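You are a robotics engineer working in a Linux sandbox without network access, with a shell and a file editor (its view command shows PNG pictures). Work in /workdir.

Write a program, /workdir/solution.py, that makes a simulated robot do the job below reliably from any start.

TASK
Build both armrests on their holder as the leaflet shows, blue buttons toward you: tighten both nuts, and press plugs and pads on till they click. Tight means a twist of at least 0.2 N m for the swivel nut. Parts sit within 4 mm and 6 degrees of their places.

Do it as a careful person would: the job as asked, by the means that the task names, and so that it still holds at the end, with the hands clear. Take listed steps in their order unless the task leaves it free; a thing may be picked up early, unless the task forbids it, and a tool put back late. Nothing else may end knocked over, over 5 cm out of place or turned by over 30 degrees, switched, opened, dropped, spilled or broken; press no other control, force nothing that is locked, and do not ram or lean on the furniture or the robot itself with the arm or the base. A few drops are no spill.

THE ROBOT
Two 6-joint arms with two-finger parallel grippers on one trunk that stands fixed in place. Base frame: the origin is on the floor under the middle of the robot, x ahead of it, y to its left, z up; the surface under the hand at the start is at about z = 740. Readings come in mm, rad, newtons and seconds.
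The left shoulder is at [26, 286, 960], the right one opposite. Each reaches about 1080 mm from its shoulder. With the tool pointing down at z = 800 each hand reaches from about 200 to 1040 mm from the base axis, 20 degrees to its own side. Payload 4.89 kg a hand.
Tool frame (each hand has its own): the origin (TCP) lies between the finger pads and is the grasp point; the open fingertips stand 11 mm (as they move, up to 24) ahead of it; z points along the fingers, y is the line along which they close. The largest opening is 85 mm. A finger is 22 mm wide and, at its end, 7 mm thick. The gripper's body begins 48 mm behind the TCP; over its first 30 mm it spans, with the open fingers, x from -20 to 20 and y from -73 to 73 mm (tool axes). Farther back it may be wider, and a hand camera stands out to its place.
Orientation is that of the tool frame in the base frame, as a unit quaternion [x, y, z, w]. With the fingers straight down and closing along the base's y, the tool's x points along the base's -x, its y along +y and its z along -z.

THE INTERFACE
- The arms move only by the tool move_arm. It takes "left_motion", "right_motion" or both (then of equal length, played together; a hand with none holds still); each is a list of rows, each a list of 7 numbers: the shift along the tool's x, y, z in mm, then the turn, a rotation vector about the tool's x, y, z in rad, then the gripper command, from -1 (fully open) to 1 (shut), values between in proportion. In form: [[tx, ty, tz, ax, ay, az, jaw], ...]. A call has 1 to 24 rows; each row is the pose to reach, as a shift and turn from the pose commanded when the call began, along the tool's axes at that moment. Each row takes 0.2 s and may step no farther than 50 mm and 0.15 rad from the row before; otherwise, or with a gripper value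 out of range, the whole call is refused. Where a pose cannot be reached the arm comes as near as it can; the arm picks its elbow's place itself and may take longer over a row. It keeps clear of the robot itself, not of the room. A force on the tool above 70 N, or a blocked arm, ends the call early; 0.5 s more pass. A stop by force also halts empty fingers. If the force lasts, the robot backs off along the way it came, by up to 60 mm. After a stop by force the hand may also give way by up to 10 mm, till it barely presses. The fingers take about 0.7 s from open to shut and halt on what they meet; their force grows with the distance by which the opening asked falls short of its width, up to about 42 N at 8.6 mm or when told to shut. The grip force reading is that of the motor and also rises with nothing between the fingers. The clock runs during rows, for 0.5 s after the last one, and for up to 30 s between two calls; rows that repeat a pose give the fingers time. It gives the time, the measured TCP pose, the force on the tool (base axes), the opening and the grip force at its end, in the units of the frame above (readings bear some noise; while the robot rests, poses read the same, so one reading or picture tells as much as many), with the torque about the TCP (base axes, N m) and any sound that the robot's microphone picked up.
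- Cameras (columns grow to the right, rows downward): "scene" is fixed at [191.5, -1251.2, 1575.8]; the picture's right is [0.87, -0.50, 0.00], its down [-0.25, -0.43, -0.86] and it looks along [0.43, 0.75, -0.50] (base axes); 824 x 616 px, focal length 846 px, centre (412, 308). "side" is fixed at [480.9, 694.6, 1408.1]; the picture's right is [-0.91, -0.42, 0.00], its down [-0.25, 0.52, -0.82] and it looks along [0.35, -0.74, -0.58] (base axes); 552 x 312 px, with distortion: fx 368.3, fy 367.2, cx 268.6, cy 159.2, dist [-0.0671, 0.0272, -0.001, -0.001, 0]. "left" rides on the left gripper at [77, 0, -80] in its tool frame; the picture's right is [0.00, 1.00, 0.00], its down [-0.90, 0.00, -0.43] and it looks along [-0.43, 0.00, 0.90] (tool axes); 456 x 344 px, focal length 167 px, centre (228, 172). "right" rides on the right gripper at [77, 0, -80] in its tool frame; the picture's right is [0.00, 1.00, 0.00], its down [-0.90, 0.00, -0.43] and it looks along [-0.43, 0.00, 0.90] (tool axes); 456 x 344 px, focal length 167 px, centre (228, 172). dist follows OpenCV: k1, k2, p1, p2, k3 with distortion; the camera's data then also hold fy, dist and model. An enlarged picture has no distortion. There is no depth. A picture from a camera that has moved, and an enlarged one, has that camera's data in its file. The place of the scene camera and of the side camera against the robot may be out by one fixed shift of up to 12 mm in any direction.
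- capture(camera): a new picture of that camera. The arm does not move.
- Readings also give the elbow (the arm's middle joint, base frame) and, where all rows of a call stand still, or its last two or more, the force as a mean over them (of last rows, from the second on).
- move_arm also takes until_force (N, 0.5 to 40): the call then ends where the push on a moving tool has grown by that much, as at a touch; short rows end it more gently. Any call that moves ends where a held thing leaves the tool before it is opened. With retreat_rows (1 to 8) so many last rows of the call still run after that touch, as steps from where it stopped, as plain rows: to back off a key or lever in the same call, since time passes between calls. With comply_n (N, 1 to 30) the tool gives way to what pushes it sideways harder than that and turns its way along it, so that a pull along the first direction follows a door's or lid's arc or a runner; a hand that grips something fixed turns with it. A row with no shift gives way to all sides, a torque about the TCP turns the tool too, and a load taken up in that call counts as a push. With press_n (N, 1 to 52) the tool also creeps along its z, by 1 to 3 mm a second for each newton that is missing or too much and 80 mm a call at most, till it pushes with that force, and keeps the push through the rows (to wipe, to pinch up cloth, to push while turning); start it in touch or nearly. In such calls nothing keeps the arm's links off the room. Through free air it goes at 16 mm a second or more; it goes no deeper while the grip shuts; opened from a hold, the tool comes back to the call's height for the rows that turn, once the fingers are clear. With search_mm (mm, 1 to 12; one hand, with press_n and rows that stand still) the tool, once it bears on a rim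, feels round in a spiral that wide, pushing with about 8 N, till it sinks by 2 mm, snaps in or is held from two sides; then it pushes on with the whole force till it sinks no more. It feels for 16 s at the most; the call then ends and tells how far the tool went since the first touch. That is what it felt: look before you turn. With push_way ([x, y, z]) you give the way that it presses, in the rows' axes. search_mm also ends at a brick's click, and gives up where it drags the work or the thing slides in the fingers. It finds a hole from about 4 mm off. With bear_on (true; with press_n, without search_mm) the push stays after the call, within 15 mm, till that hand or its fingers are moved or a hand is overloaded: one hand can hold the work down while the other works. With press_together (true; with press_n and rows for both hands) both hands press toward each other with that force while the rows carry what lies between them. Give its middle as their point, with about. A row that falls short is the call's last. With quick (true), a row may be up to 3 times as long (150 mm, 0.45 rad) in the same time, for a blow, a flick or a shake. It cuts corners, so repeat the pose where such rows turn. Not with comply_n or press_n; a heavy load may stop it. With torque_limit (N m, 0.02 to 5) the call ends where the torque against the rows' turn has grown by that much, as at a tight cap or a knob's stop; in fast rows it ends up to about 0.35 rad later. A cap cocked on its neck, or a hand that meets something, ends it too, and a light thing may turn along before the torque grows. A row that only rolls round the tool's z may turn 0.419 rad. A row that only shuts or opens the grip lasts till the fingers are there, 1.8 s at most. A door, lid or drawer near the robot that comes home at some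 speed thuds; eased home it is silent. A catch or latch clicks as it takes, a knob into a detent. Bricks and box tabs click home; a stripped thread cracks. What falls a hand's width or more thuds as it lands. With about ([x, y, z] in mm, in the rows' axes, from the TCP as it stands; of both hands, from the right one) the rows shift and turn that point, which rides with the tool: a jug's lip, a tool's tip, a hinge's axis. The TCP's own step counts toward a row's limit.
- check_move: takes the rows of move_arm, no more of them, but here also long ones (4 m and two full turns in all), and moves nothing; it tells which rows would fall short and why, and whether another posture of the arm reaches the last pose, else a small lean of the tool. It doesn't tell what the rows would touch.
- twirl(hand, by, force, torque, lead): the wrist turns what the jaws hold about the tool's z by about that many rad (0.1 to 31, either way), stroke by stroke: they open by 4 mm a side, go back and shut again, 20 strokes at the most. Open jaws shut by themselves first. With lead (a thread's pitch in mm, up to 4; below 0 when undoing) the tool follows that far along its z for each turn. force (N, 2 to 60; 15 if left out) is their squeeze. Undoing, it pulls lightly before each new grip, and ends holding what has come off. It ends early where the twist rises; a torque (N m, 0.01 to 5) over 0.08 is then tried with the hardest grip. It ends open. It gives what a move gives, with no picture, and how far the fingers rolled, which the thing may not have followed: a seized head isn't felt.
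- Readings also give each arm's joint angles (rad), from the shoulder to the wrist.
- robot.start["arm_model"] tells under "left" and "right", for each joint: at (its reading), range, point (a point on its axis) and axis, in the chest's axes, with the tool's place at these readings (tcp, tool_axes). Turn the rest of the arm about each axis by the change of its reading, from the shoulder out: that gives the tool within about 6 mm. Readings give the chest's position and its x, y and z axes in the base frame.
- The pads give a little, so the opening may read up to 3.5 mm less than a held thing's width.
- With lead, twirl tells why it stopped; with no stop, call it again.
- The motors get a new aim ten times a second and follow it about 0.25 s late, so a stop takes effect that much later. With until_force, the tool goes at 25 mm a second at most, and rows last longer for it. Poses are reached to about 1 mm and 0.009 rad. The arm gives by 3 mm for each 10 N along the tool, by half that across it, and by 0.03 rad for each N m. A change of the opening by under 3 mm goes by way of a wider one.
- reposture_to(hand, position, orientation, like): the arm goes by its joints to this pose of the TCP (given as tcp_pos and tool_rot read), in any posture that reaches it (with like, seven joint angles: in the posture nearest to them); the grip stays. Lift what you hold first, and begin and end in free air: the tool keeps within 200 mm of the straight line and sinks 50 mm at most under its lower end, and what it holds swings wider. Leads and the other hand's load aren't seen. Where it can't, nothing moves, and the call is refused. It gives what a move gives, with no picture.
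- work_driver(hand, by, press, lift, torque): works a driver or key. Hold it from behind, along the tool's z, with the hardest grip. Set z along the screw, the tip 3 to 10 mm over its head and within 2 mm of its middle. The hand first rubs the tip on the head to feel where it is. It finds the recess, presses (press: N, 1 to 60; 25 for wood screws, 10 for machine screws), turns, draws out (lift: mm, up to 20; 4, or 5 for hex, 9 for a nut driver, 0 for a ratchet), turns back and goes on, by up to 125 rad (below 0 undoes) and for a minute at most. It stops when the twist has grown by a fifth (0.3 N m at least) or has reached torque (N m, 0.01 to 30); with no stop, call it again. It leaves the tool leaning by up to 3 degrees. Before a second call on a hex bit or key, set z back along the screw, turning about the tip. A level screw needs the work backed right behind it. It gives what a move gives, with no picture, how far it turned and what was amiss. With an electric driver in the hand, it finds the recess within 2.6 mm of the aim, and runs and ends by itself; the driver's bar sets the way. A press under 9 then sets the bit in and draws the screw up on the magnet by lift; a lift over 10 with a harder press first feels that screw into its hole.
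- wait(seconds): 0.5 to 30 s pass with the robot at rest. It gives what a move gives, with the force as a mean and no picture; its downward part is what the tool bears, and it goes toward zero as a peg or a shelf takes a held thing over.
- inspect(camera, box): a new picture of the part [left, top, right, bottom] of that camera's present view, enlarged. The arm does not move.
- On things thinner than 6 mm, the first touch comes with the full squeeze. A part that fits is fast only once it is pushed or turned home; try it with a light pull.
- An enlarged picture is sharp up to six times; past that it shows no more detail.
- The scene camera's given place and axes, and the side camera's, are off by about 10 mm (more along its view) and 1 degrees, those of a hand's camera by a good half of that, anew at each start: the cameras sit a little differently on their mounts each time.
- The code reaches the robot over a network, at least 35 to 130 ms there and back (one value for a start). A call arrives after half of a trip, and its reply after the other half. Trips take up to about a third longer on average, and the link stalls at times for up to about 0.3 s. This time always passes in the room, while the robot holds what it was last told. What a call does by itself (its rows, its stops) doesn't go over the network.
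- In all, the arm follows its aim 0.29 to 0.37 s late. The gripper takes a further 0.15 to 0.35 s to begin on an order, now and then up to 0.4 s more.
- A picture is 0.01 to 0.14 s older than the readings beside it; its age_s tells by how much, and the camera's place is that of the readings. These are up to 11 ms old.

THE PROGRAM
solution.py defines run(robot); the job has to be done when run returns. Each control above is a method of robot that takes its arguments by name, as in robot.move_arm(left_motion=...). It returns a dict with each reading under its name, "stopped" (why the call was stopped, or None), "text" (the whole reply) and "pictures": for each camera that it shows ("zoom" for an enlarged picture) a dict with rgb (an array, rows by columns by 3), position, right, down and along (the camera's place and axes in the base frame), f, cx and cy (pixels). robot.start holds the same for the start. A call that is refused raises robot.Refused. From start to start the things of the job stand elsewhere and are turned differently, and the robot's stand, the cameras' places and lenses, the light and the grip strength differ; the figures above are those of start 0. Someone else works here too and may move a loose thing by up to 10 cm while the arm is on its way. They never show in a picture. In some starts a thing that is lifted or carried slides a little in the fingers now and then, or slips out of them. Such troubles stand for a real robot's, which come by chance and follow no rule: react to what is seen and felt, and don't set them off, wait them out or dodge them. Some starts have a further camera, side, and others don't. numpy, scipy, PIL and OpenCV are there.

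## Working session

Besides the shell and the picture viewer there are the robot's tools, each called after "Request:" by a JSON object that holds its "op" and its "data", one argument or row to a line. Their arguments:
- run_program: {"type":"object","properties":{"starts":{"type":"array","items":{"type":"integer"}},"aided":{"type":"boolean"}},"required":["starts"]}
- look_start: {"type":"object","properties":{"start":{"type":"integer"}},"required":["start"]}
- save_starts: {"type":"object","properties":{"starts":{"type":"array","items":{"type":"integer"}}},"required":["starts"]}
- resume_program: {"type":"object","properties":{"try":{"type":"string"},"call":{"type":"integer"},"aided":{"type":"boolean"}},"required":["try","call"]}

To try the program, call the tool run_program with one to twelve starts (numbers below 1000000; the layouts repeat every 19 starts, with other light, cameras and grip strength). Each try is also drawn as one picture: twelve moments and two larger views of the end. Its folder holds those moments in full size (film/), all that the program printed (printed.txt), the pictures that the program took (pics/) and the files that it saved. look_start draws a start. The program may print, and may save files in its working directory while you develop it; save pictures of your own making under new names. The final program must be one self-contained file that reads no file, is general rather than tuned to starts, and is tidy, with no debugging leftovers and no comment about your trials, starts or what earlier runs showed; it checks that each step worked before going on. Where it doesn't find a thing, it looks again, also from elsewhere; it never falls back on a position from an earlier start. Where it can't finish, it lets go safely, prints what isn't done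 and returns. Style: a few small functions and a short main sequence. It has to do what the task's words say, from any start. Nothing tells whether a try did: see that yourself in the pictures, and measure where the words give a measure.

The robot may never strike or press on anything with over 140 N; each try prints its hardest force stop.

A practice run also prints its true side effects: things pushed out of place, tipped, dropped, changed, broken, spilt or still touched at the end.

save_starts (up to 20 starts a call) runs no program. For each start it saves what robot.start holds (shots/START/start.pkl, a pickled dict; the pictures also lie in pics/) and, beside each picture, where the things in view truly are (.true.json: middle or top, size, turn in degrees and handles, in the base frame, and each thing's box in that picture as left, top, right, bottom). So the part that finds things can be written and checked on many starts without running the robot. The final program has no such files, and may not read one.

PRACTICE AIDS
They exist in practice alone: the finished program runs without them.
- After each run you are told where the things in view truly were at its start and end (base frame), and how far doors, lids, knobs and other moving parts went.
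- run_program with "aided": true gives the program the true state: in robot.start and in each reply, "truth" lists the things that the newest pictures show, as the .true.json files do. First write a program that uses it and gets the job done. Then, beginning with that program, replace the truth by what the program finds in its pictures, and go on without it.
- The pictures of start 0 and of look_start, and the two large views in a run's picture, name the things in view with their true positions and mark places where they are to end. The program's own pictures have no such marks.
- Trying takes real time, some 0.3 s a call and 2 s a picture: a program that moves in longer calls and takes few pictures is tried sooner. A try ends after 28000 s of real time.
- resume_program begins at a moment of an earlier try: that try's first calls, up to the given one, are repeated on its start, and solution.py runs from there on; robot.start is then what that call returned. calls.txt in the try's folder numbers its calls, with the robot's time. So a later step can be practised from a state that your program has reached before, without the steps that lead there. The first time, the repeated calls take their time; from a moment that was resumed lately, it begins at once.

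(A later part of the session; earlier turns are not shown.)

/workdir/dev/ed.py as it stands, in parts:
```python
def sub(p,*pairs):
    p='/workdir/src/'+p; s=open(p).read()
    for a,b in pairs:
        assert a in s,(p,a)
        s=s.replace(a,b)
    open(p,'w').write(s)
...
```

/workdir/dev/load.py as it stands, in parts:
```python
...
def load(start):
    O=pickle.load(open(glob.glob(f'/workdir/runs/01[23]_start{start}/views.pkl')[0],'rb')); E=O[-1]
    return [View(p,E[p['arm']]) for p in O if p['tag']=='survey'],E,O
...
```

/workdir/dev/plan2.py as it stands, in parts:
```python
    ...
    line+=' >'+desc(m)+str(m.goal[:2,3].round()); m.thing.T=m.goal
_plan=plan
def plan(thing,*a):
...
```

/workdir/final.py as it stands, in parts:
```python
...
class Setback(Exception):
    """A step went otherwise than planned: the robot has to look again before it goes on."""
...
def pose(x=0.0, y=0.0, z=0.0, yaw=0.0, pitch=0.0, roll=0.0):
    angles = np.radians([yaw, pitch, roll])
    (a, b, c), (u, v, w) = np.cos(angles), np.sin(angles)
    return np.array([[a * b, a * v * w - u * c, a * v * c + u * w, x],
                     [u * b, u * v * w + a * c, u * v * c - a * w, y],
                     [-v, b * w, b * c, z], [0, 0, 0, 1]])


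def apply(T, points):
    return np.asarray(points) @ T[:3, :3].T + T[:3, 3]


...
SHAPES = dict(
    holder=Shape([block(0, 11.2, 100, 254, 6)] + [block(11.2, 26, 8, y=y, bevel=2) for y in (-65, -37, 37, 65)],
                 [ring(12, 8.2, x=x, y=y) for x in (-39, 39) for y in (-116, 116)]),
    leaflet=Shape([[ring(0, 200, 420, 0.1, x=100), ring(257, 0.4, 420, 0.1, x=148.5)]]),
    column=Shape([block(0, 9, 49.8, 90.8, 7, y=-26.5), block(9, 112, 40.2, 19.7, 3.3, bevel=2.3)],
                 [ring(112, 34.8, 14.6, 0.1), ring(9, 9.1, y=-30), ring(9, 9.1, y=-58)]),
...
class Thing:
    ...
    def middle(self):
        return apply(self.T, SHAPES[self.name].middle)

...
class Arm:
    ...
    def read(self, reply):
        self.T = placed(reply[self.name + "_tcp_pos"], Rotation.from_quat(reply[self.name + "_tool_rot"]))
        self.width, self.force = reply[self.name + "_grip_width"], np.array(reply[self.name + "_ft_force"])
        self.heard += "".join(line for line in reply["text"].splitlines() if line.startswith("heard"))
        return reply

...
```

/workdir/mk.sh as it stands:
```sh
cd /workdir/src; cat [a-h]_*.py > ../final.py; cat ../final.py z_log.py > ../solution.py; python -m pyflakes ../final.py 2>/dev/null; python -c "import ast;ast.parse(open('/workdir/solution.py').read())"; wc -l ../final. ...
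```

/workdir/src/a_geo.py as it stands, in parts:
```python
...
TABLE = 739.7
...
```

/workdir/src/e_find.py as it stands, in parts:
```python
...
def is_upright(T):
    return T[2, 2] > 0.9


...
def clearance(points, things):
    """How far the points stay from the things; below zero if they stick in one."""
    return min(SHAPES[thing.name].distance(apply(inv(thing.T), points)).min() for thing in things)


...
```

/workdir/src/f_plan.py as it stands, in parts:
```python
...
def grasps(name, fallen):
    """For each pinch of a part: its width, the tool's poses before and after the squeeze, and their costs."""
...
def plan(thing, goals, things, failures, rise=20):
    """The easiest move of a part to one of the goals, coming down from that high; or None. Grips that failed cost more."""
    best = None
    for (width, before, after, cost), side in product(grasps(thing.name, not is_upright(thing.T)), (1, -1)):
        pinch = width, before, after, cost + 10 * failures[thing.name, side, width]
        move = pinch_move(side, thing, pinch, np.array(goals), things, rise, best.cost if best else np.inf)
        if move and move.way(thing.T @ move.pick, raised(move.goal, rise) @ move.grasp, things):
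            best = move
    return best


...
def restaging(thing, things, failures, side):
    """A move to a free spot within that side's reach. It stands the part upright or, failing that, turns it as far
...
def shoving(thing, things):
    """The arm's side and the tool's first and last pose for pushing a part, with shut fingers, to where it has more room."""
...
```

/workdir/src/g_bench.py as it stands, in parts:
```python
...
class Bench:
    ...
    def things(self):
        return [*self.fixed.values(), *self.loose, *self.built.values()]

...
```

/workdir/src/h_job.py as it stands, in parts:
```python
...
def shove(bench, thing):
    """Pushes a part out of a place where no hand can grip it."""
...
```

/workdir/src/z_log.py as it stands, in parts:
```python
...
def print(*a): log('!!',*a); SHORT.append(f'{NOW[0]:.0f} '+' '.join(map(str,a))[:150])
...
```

```bash
cd /workdir && export OMP_NUM_THREADS=1 OPENBLAS_NUM_THREADS=1 && python - <<'E'
s=open('dev/plan2.py').read()
s=s.replace("_plan=plan","def shove(bench,thing):\n    global line\n    f=shoving(thing,bench.things()); line+=f' SHOVE {thing.name} {thing.middle.round()} {f and (f[2]-f[1])[:2,3].round()}'\n    if not f: raise Setback('x')\n    thing.T=pose(*(f[2]-f[1])[:2,3]*0.9)@thing.T\n_plan=plan")
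open('dev/plan2.py','w').write(s)
E
(V=1 timeout 550 python dev/plan2.py 13 > /tmp/p2a.txt 2>&1 & timeout 550 python dev/plan2.py 14 15 16 17 18 > /tmp/p2b.txt 2>&1; wait); cat /tmp/p2a.txt /tmp/p2b.txt
```

```text
column [1080.7 -349.6  795.7] 1 colu15(w20 L30/30) 0.9
column [852.1 315.8 795.7] 1 colu7(w20 L0/0) 0.4
collar [662.5 -15.3 747.4] 2 coll8(w34 L0/0) 0.8
plug [731.7 309.7 750.2] 2 plug8(w23 L0/0) 0.4
latch [ 713.9 -180.2  753.8] 4 latc13(w16 L0/0) 1.6
disc [ 540.3 -161.6  743.5] 24 disc10(w40 L0/0) 1.3
plate [ 875.4 -282.5  749. ] 2 plat12(w48 L0/0) 0.9
plate [925.1  28.  749. ] 2 plat36(w10 L10/10) 2.7
plate [925.1  28.  749. ] 15 plat14(w48 L0/0) 0.4
spacer [ 924.7 -123.6  743.4] 24 spac33(w22 L20/20) 1.2
spacer [ 924.7 -123.6  743.4] 15 spac7(w22 L5/5) 0.4
spacer [737.7 -71.8 743.4] 24 None 1.7
spacer [737.7 -71.8 743.4] 15 None 0.9
spacer [737.7 -71.8 743.4] 36 None 0.9
nut [718.3 114.6 746.6] 24 None 9.8
nut [718.3 114.6 746.6] 15 nut5(w26 L0/0) 1.1
pad [ 857.6 -198.2  756. ] 2 pad18(w58 L10/10) 2.4
pad [874.5 179.8 756. ] 2 pad14(w58 L0/0) 1.2
column [1080.7 -349.6  795.7] 1 colu15(w20 L30/30) 0.4
plate [620.  193.7 749. ] 2 plat6(w48 L0/0) 0.4
spacer [ 658.4 -245.3  743.4] 24 spac12(w22 L0/0) 1.7
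spacer [737.7 -71.8 743.4] 24 None 1.8
spacer [737.7 -71.8 743.4] 15 None 1.0
spacer [737.7 -71.8 743.4] 36 None 1.0
nut [608.7 106.8 746.6] 24 nut5(w26 L0/0) 1.7
column [852.1 315.8 795.7] 1 colu7(w20 L0/0) 0.3
collar [ 812.6 -444.2  747.4] 2 coll19(w58 L5/5) 0.8
spacer [737.7 -71.8 743.4] 24 None 1.6
spacer [737.7 -71.8 743.4] 15 None 0.7
spacer [737.7 -71.8 743.4] 36 None 0.8
collar [ 812.6 -444.2  747.4] 2 coll19(w58 L5/5) 0.7
spacer [737.7 -71.8 743.4] 24 None 1.3
spacer [737.7 -71.8 743.4] 15 None 0.7
spacer [737.7 -71.8 743.4] 36 None 0.8
collar [662.5 -15.3 747.4] 2 coll8(w34 L0/0) 0.4
plug [ 930.7 -411.5  750.2] 2 plug12(w45 L0/0) 0.8
spacer [737.7 -71.8 743.4] 24 None 1.8
spacer [737.7 -71.8 743.4] 15 None 1.2
spacer [737.7 -71.8 743.4] 36 None 1.2
plug [ 930.7 -411.5  750.2] 2 plug12(w45 L0/0) 1.1
spacer [737.7 -71.8 743.4] 24 None 1.7
spacer [737.7 -71.8 743.4] 15 None 1.3
spacer [737.7 -71.8 743.4] 36 None 1.3
plug [731.7 309.7 750.2] 2 plug8(w23 L0/0) 0.3
sleeve [ 810.5 -363.2  820.7] 1 slee18(w8 L0/0) 1.6
sleeve [989.7 348.8 820.7] 1 slee11(w46 L0/0) 0.3
spacer [737.7 -71.8 743.4] 24 None 1.6
spacer [737.7 -71.8 743.4] 15 None 1.2
spacer [737.7 -71.8 743.4] 36 None 1.1
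sleeve [ 810.5 -363.2  820.7] 1 slee18(w8 L0/0) 0.9
spacer [737.7 -71.8 743.4] 24 None 1.5
spacer [737.7 -71.8 743.4] 15 None 1.5
spacer [737.7 -71.8 743.4] 36 None 1.6
sleeve [989.7 348.8 820.7] 1 slee11(w46 L0/0) 0.3
latch [671.6 360.9 753.8] 4 latc11(w16 L0/0) 0.7
spacer [737.7 -71.8 743.4] 24 None 1.6
spacer [737.7 -71.8 743.4] 15 None 1.5
spacer [737.7 -71.8 743.4] 36 None 1.5
latch [ 713.9 -180.2  753.8] 4 latc13(w16 L0/0) 1.6
spacer [737.7 -71.8 743.4] 24 None 1.7
spacer [737.7 -71.8 743.4] 15 None 1.5
spacer [737.7 -71.8 743.4] 36 None 1.6
latch [671.6 360.9 753.8] 4 latc11(w16 L0/0) 0.7
disc [888.5 498.7 743.5] 24 disc10(w40 L0/0) 0.5
spacer [737.7 -71.8 743.4] 24 None 1.6
spacer [737.7 -71.8 743.4] 15 None 1.6
spacer [737.7 -71.8 743.4] 36 None 1.7
disc [ 540.3 -161.6  743.5] 24 disc10(w40 L0/0) 1.0
spacer [737.7 -71.8 743.4] 24 None 1.6
spacer [737.7 -71.8 743.4] 15 None 1.7
spacer [737.7 -71.8 743.4] 36 None 1.8
disc [888.5 498.7 743.5] 24 disc10(w40 L0/0) 0.5
spacer [737.7 -71.8 743.4] 24 None 1.6
spacer [737.7 -71.8 743.4] 15 None 1.7
spacer [737.7 -71.8 743.4] 36 None 1.8
plate [ 875.4 -282.5  749. ] 2 plat12(w48 L0/0) 0.6
spacer [737.7 -71.8 743.4] 24 None 1.6
spacer [737.7 -71.8 743.4] 15 None 1.9
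spacer [737.7 -71.8 743.4] 36 None 1.9
plate [620.  193.7 749. ] 2 plat6(w48 L0/0) 0.5
spacer [737.7 -71.8 743.4] 24 None 1.6
spacer [737.7 -71.8 743.4] 15 None 2.0
spacer [737.7 -71.8 743.4] 36 None 2.2
spacer [ 658.4 -245.3  743.4] 24 spac12(w22 L0/0) 1.5
spacer [737.7 -71.8 743.4] 24 None 1.6
spacer [737.7 -71.8 743.4] 15 None 2.2
spacer [737.7 -71.8 743.4] 36 None 2.1
spacer [737.7 -71.8 743.4] 24 None 1.7
spacer [737.7 -71.8 743.4] 15 None 2.1
spacer [737.7 -71.8 743.4] 36 None 2.2
pad [ 857.6 -198.2  756. ] 15 pad17(w58 L5/5) 1.7
spacer [737.7 -71.8 743.4] 24 None 1.6
spacer [737.7 -71.8 743.4] 15 None 2.1
spacer [737.7 -71.8 743.4] 36 None 2.1
spacer [737.7 -71.8 743.4] 24 None 1.6
spacer [737.7 -71.8 743.4] 15 None 2.1
spacer [737.7 -71.8 743.4] 36 None 2.1
pad [ 580.  -173.7  756. ] 15 pad5(w58 L0/0) 0.8
spacer [737.7 -71.8 743.4] 24 None 1.7
spacer [737.7 -71.8 743.4] 15 None 2.1
spacer [737.7 -71.8 743.4] 36 None 2.2
spacer [737.7 -71.8 743.4] 24 None 1.8
spacer [737.7 -71.8 743.4] 15 None 2.1
spacer [737.7 -71.8 743.4] 36 None 2.1
spacer [ 722.1 -160.4  743.4] 24 spac28(w22 L20/20) 2.3
spacer [ 722.1 -160.4  743.4] 15 spac19(w22 L20/20) 2.7
spacer [ 582.8 -145.7  743.4] 24 spac12(w22 L0/0) 1.2
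nut [ 700.5 -338.9  746.6] 24 nut5(w26 L0/0) 1.2
nut [ 700.5 -338.9  746.6] 24 nut5(w26 L0/0) 1.3
nut [608.7 106.8 746.6] 24 nut5(w26 L0/0) 1.6
pad [ 530.3 -224.   756. ] 2 pad6(w58 L0/0) 1.8
pad [874.5 179.8 756. ] 2 pad14(w58 L0/0) 1.3
13  >plat14(w48 L0/0)[620. 194.] >spac7(w22 L5/5)[ 658. -245.] >nut5(w26 L0/0)[609. 107.] xcol slee18(w8 L0/0) >pad17(w58 L5/5)[ 580. -174.] >pad5(w58 L0/0)[ 530. -224.] SHOVE spacer [738. -72. 743.] [-17. -98.] >spac19(w22 L20/20)[ 583. -146.] 168s
14  >pad11(w58 L0/0)[681. 505.] >slee19(w46 L40/40)[ 679. -418.] SHOVE spacer [861.  -1. 743.] None NONE spacer1 85s
15  >colu12(w20 L20/20)[ 861. -533.] >latc6(w16 L0/0)[ 638. -240.] >latc13(w16 L20/20)[710. 261.] >disc6(w40 L0/0)[564.  63.] >slee24(w8 L20/20)[853. 406.] xspa 42s
16  >colu17(w20 L30/30)[ 819. -593.] >colu13(w20 L20/20)[567. 182.] >plat21(w10 L0/0)[496. -55.] >spac7(w22 L0/0)[ 607. -119.] >pad11(w58 L0/0)[528. 428.] 41s
17  >latc16(w16 L5/5)[ 586. -263.] >spac12(w22 L0/0)[557.   7.] >pad8(w58 L0/0)[855. 428.] xcol xplu >slee24(w8 L20/20)[657. 256.] xlat xspa 52s
18  >colu29(w40 L30/30)[ 787. -632.] >spac6(w22 L0/0)[ 558. -221.] >pad11(w58 L0/0)[ 483. -599.] xcol xplu xlat xnut xpad 45s
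```

```bash
cd /workdir && export OMP_NUM_THREADS=1 OPENBLAS_NUM_THREADS=1 && cat dev/load.py; diff /tmp/src019/f_plan.py src/f_plan.py | head -120; python - <<'E'
exec(open('/workdir/dev/load.py').read())
for lay in (13,14):
    for n,T in pickle.load(open(f'/workdir/dev/found{lay}.pkl','rb')):
        print(lay,n,Thing(n,T).middle.round(),round(np.degrees(np.arctan2(T[1,0],T[0,0]))))
E
```

```text
import sys,pickle,time,glob,json; sys.path.insert(0,'/workdir/dev')
import os
exec(''.join(open('/workdir/src/'+f).read() for f in ('a_geo.py','b_parts.py','c_view.py','d_arm.py','e_find.py','f_plan.py','g_bench.py','h_job.py') if os.path.exists('/workdir/src/'+f)))
from sheet import sheet
np.set_printoptions(precision=1,suppress=True,linewidth=170)
def load(start):
    O=pickle.load(open(glob.glob(f'/workdir/runs/01[23]_start{start}/views.pkl')[0],'rb')); E=O[-1]
    return [View(p,E[p['arm']]) for p in O if p['tag']=='survey'],E,O
def truth(start):
    out=[]
    for t in json.load(open(f'/workdir/shots/{start%19}/pics/000_scene.true.json'))['things']:
        n=t['name'].split()[-1]
        out.append((n,pose(*t['centre'][:2],TABLE,t['yaw']-90)@pose(0,26.6) if n=='column' else pose(*t['centre'][:2],TABLE,t['yaw']+90)))
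    return out
def draw(view, name, T, scale=1, colour=(0,255,0), im=None):
    shape=SHAPES[name]
    if im is None: im = cv2.resize(view.rgb, None, fx=scale, fy=scale, interpolation=cv2.INTER_CUBIC)
    uv=view.project(shape.points[shape.visible((inv(T)@view.T)[:3,3])],T)
    for u in (uv[view.holds(uv)] + 0.5) * scale - 0.5:
        cv2.circle(im, (int(u[0] * 16), int(u[1] * 16)), 6, colour, -1, cv2.LINE_AA, 4)
    return im
def six(T): return np.r_[T[:3,3],Rotation.from_matrix(T[:3,:3]).as_euler('ZYX',degrees=True)]
31c31
< def grasps(name):
---
> def grasps(name, fallen):
35c35
<                                     (0, -7, 7, -14, 14), (1, 0.7, 0.45))))
---
>                                     (0, -7, 7, -14, 14), (1, 0.7, 0.45), (0, -4, 4, -7, 7) if fallen else (0,))))
37,39c37,39
<         poses = np.array([[pose(x, 0, z, turn + yaw, 180 - lean, askew * k) @ pose(z=share * depth - fingertip(width))
<                            for yaw, lean, askew, share in options] for k in (1, 0)])
<         found.append((width, *poses, 3 * rank + 0.07 * options[:, 2] ** 2 + 12 * (1 - options[:, 3])))
---
>         poses = np.array([[pose(x, 0, z, turn + yaw, 180 - lean, askew * k) @ pose(aside, 0, share * depth - fingertip(width))
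>                            for yaw, lean, askew, share, aside in options] for k in (1, 0)])
>         found.append((width, *poses, 3 * rank + options[:, 2:] ** 2 @ [0.07, 0, 0.15] + 12 * (1 - options[:, 3])))
53c53
< def strain(side, poses, rise, cost):
---
> def strain(side, poses, rise, cost, opening):
55c55
<     lean = np.degrees(np.arccos(-poses[..., 2, 2].clip(-1, 1)))
---
>     lean, balls = np.degrees(np.arccos(-poses[..., 2, 2].clip(-1, 1))), hand_balls(round(opening))
56a57,58
>     up = poses[cost < np.inf][:, 2]
>     cost[cost < np.inf] += np.where((up[:, :3] @ balls[:, :3].T - balls[:, 3]).min(1) + up[:, 3] > TABLE + 0.8, 0, np.inf)
66c68,69
<     room = gaps(side, visits(poses[possible], rise).reshape(-1, 4, 4), opening, things).reshape(2 + len(things), 4, -1).min(1)
---
>     passed = np.r_[visits(poses[possible], rise), [within_reach(side, raised(poses[possible], up)) for up in (75, 130)]]
>     room = gaps(side, passed.reshape(-1, 4, 4), opening, things).reshape(2 + len(things), len(passed), -1).min(1)
76c79
<     picks, places = starts[:, None] @ before, goals[:, None] @ after
---
>     picks = starts[:, None] @ before
78,79c81,85
<     taking = strain(side, picks, 30, cost + 0.15 * lever)
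<     placing = strain(side, places, rise, np.where(taking.min(0) < limit, 0.01 * (distance - distance.min()), np.inf))
---
>     taking = strain(side, picks, 30, cost + 0.15 * lever, width + SLACK)
>     keep = taking.min(0) < limit
>     before, after, picks, taking = before[keep], after[keep], picks[:, keep], taking[:, keep]
>     places = goals[:, None] @ after
>     placing = strain(side, places, rise, 0.01 * (distance - distance.min()), width + SLACK)
81,82c87,88
<     for batch in np.array_split(least.argsort(), 30):
<         if least[batch[0]] >= limit:
---
>     for batch in np.array_split(least.argsort(), len(least) // 20 + 1):
>         if not (least[batch] < limit).any():
96,97c102,103
< def plan(thing, goals, things, rise=20):
<     """The easiest move of a part to one of the goals, coming down from that high; or None."""
---
> def plan(thing, goals, things, failures, rise=20):
>     """The easiest move of a part to one of the goals, coming down from that high; or None. Grips that failed cost more."""
99c105,106
<     for pinch, side in product(grasps(thing.name), (1, -1)):
---
>     for (width, before, after, cost), side in product(grasps(thing.name, not is_upright(thing.T)), (1, -1)):
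>         pinch = width, before, after, cost + 10 * failures[thing.name, side, width]
112c119
<     cost = norm(spots - thing.middle, axis=1) + 20 * (np.abs(reach - 630) - 170).clip(0)
---
>     cost = np.abs(norm(spots - thing.middle, axis=1) - 100) + 20 * (np.abs(reach - 630) - 170).clip(0)
126,132c133,142
< def restaging(thing, things, side):
<     """A move that stands the part upright on a free spot within that side's reach, or at least tips it that way."""
<     steps = [tilt for tilt in KINDS[thing.name].falls if pose(0, 0, 0, 0, *tilt)[2, 2] > thing.T[2, 2] + 0.3]
<     wishes = [(UPRIGHT, range(-60, 61, 30)), (UPRIGHT, range(0, 360, 30))] + [(steps, range(0, 360, 30))] * bool(steps)
<     spots = free_spots(thing, things, side)
<     moves = (plan(thing, [spot @ pose(yaw=yaw) @ rest for spot, yaw, rest in product(spots, yaws, rests(thing.name, tilts, 360))], things)
<              for tilts, yaws in wishes if spots)
---
> def restaging(thing, things, failures, side):
>     """A move to a free spot within that side's reach. It stands the part upright or, failing that, turns it as far
>     that way as the hand can; the last few mm may be left for it to fall."""
>     name, spots, around = thing.name, free_spots(thing, things, side), range(0, 360, 30)
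>     wishes = [(UPRIGHT, range(-60, 61, 30), 0), (UPRIGHT, around, 0)]
>     if not is_upright(thing.T):
>         tilts = [angle for angle in (0, 45, 60, 75, 90) if angle == 0 or thing.T[2, 2] < -0.5]
>         wishes += [({(angle, 0), (0, angle)}, around, floor) for angle in tilts for floor in (0, 4, 9) if angle or floor]
>     moves = (plan(thing, [spot @ pose(yaw=yaw) @ rest for spot, yaw, rest in product(spots, yaws, rests(name, tilts, 360, floor))],
>                   things, failures) for tilts, yaws, floor in wishes if spots)
133a144,167
> 
> 
> def shoving(thing, things):
>     """The arm's side and the tool's first and last pose for pushing a part, with shut fingers, to where it has more room."""
>     skin, others = apply(thing.T, SHAPES[thing.name].skin), [other for other in things if other is not thing]
>     tools = np.array([pose(z=3 + 11 * np.sin(np.radians(abs(lean))), yaw=yaw, pitch=180 - lean) @ pose(z=-fingertip(0))
>                       for yaw in range(0, 360, 30) for lean in (-40, -20, 0, 20, 40, 55)])
>     best, least = None, np.inf
>     for length, heading in product((100, 50), range(0, 360, 20)):
>         way = pose(yaw=heading)[:3, 0]
>         end = thing.middle + (length - 10) * way
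>         if min(clearance(skin + k * way + [0, 0, 3], others) for k in range(10, length, 10)) < 0:
>             continue
>         behind = thing.middle + way * (((skin - thing.middle) @ way).min() - 14)
>         path = np.array([pose(*(behind + k * way)[:2], max(skin[:, 2].min(), TABLE)) @ tools for k in range(0, length + 1, 25)])
>         for side in (1, -1):
>             cost = 0.05 * abs(norm(end[:2] - [60, 420 * side]) - 560) - 0.4 * min(clearance(end[None] + [0, 0, 70], others), 200)
>             cost = strain(side, path[-1], 30, strain(side, path[0], 30, np.full(len(tools), cost - length), 0), 0)
>             for poses, obstacles in ((path[0], things), (path[-1], others)):
>                 cost = crowding(side, poses, 30, np.where(cost < least, cost, np.inf), 0, obstacles)
>             for k in cost.argsort()[:5]:
>                 if cost[k] < least and gaps(side, path[:, k], 0, others).min() > 0.8:
>                     best, least = (side, path[0, k], path[-1, k]), cost[k]
>     return best
13 holder [800. -11. 753.] 0
13 leaflet [1114.  -31.  868.] -1
13 pad [874. 180. 756.] -5
13 pad [ 858. -198.  756.] -2
13 sleeve [ 810. -363.  821.] -177
13 sleeve [990. 349. 821.] -96
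13 column [852. 316. 796.] -132
13 column [1081. -350.  796.] 147
13 plate [925.  28. 749.] 52
13 plate [ 875. -282.  749.] 1
13 collar [662. -15. 747.] 46
13 collar [ 813. -444.  747.] 158
13 disc [889. 499. 743.] 6
13 disc [ 540. -162.  743.] 12
13 nut [718. 115. 747.] 6
13 nut [ 700. -339.  747.] 12
13 spacer [738. -72. 743.] 6
13 spacer [ 925. -124.  743.] 6
13 latch [672. 361. 754.] 36
13 latch [ 714. -180.  754.] 83
13 plug [732. 310. 750.] 169
13 plug [ 931. -411.  750.] 60
14 holder [800.  40. 753.] 0
14 leaflet [1118.  -11.  868.] 0
14 pad [ 905. -477.  756.] 5
14 pad [812. 210. 756.] 3
14 sleeve [1105. -336.  821.] -172
14 sleeve [999. 432. 821.] 26
14 column [860. 415. 796.] 29
14 column [ 582. -294.  796.] -100
14 plate [ 916. -220.  749.] 175
14 plate [905. 311. 749.] 175
14 collar [600.  77. 747.] 42
14 collar [ 802. -120.  747.] 57
14 disc [ 666. -144.  743.] 12
14 disc [607. 350. 743.] 6
14 nut [ 681. -277.  747.] 6
14 nut [570. 220. 747.] 6
14 spacer [538. -95. 743.] 6
14 spacer [861.  -1. 743.] 12
14 latch [ 747. -211.  754.] 3
14 latch [ 889. -308.  754.] 65
14 plug [875. 124. 750.] 130
14 plug [926. -44. 750.] 12
```

```bash
cd /workdir && export OMP_NUM_THREADS=1 OPENBLAS_NUM_THREADS=1 && cat > /tmp/old.py <<'E'
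import pickle,time
exec(''.join(open('/tmp/src019/'+f).read() for f in ('a_geo.py','b_parts.py','c_view.py','d_arm.py','e_find.py','f_plan.py')))
for lay in (13,14):
    things=[Thing(n,T) for n,T in pickle.load(open(f'/workdir/dev/found{lay}.pkl','rb'))]; things[0].T[2,3]=TABLE
    for t in things:
        if t.name=='spacer':
            for side in (-1,1):
                m=restaging(t,things,side)
                print(lay,t.middle.round(1),things[0].middle.round(1),side,m and (m.cost,m.side,(t.T@m.pick).round(2)))
E
python /tmp/old.py; grep -n "spacer" /tmp/src019/b_parts.py /tmp/src019/a_geo.py; python - <<'E'
import json
for l in (13,14):
    for t in json.load(open(f'/workdir/shots/{l}/pics/000_scene.true.json'))['things']:
        if 'spacer' in t['name'] or 'holder' in t['name']: print(l,t['name'],t['centre'],t.get('size'),t.get('yaw'))
E
```

```text
13 [737.7 -71.8 743.4] [800.4 -11.  752.7] -1 None
13 [737.7 -71.8 743.4] [800.4 -11.  752.7] 1 None
13 [ 924.7 -123.6  743.4] [800.4 -11.  752.7] -1 (np.float64(7.431297720031807), -1, array([[-6.3000e-01, -7.8000e-01,  5.0000e-02,  9.2366e+02],
       [-7.7000e-01,  6.3000e-01,  7.0000e-02, -1.2498e+02],
       [-9.0000e-02,  0.0000e+00, -1.0000e+00,  7.6536e+02],
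       [ 0.0000e+00,  0.0000e+00,  0.0000e+00,  1.0000e+00]]))
13 [ 924.7 -123.6  743.4] [800.4 -11.  752.7] 1 (np.float64(7.444393763196222), -1, array([[-6.3000e-01, -7.8000e-01,  5.0000e-02,  9.2366e+02],
       [-7.7000e-01,  6.3000e-01,  7.0000e-02, -1.2498e+02],
       [-9.0000e-02,  0.0000e+00, -1.0000e+00,  7.6536e+02],
       [ 0.0000e+00,  0.0000e+00,  0.0000e+00,  1.0000e+00]]))
14 [538.2 -94.9 743.4] [800.   40.2 752.7] -1 (np.float64(5.532451604062596), -1, array([[-9.9000e-01, -1.0000e-01,  0.0000e+00,  5.3821e+02],
       [-1.0000e-01,  9.9000e-01,  0.0000e+00, -9.4870e+01],
       [-0.0000e+00,  0.0000e+00, -1.0000e+00,  7.6544e+02],
       [ 0.0000e+00,  0.0000e+00,  0.0000e+00,  1.0000e+00]]))
14 [538.2 -94.9 743.4] [800.   40.2 752.7] 1 (np.float64(5.532451604062596), -1, array([[-9.9000e-01, -1.0000e-01,  0.0000e+00,  5.3821e+02],
       [-1.0000e-01,  9.9000e-01,  0.0000e+00, -9.4870e+01],
       [-0.0000e+00,  0.0000e+00, -1.0000e+00,  7.6544e+02],
       [ 0.0000e+00,  0.0000e+00,  0.0000e+00,  1.0000e+00]]))
14 [861.1  -1.  743.4] [800.   40.2 752.7] -1 None
14 [861.1  -1.  743.4] [800.   40.2 752.7] 1 None
/tmp/src019/b_parts.py:17:    spacer=Shape([block(0, 7.3, 22, bevel=0.6)], [ring(7.3, 10.4)]),
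/tmp/src019/b_parts.py:55:    spacer=Kind(ROUND, (-0.2, 0.17, 0.55), "plate", 180, 20, ((0, 6, 0, 22, 4.5),), SIDES[:1]),
13 brass spacer [737.0, -71.0, 744.0] [22.0, 22.0, 8.0] 180.0
13 brass spacer [925.0, -124.0, 744.0] [22.0, 22.0, 8.0] -93.0
14 brass spacer [861.0, -2.0, 744.0] [22.0, 22.0, 8.0] 121.0
14 brass spacer [539.0, -95.0, 744.0] [22.0, 22.0, 8.0] 28.0
```

```bash
cd /workdir && export OMP_NUM_THREADS=1 OPENBLAS_NUM_THREADS=1 && cat dev/ed.py && python - <<'E'
exec(open('dev/ed.py').read())
sub('f_plan.py',("def grasps(name, fallen):","def grasps(name, awkward):"),
 ("(0, -4, 4, -7, 7) if fallen else (0,)","(0, -4, 4, -7, 7) if awkward else (0,)"),
 ("""    best = None
    for (width, before, after, cost), side in product(grasps(thing.name, not is_upright(thing.T)), (1, -1)):
""","""    best, outline = None, apply(thing.T, SHAPES[thing.name].points[::5])
    awkward = not is_upright(thing.T) or clearance(outline, [other for other in things if other is not thing]) < 8
    for (width, before, after, cost), side in product(grasps(thing.name, awkward), (1, -1)):
"""))
E
(timeout 550 python dev/plan2.py 13 > /tmp/p2a.txt 2>&1 & timeout 550 python dev/plan2.py 14  > /tmp/p2b.txt 2>&1; wait); cat /tmp/p2a.txt /tmp/p2b.txt
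```

```text
def sub(p,*pairs):
    p='/workdir/src/'+p; s=open(p).read()
    for a,b in pairs:
        assert a in s,(p,a)
        s=s.replace(a,b)
    open(p,'w').write(s)
def cut(p,a,b,new):
    p='/workdir/src/'+p; s=open(p).read(); i=s.index(a); j=s.index(b,i) if b else len(s); open(p,'w').write(s[:i]+new+s[j:])
13  >plat14(w48 L0/0)[620. 194.] >spac7(w22 L5/5)[ 658. -245.] >spac16(w22 L0/0)[607. -71.] >nut5(w26 L0/0)[609. 107.] xcol slee18(w8 L0/0) 68s
14  >spac19(w22 L0/0)[606. -17.] >pad11(w58 L0/0)[681. 505.] >slee19(w46 L40/40)[ 679. -418.] 51s
```

```bash
cd /workdir && bash mk.sh && cat src/z_drop.py >> solution.py
```

```text
1360 ../final.py
```

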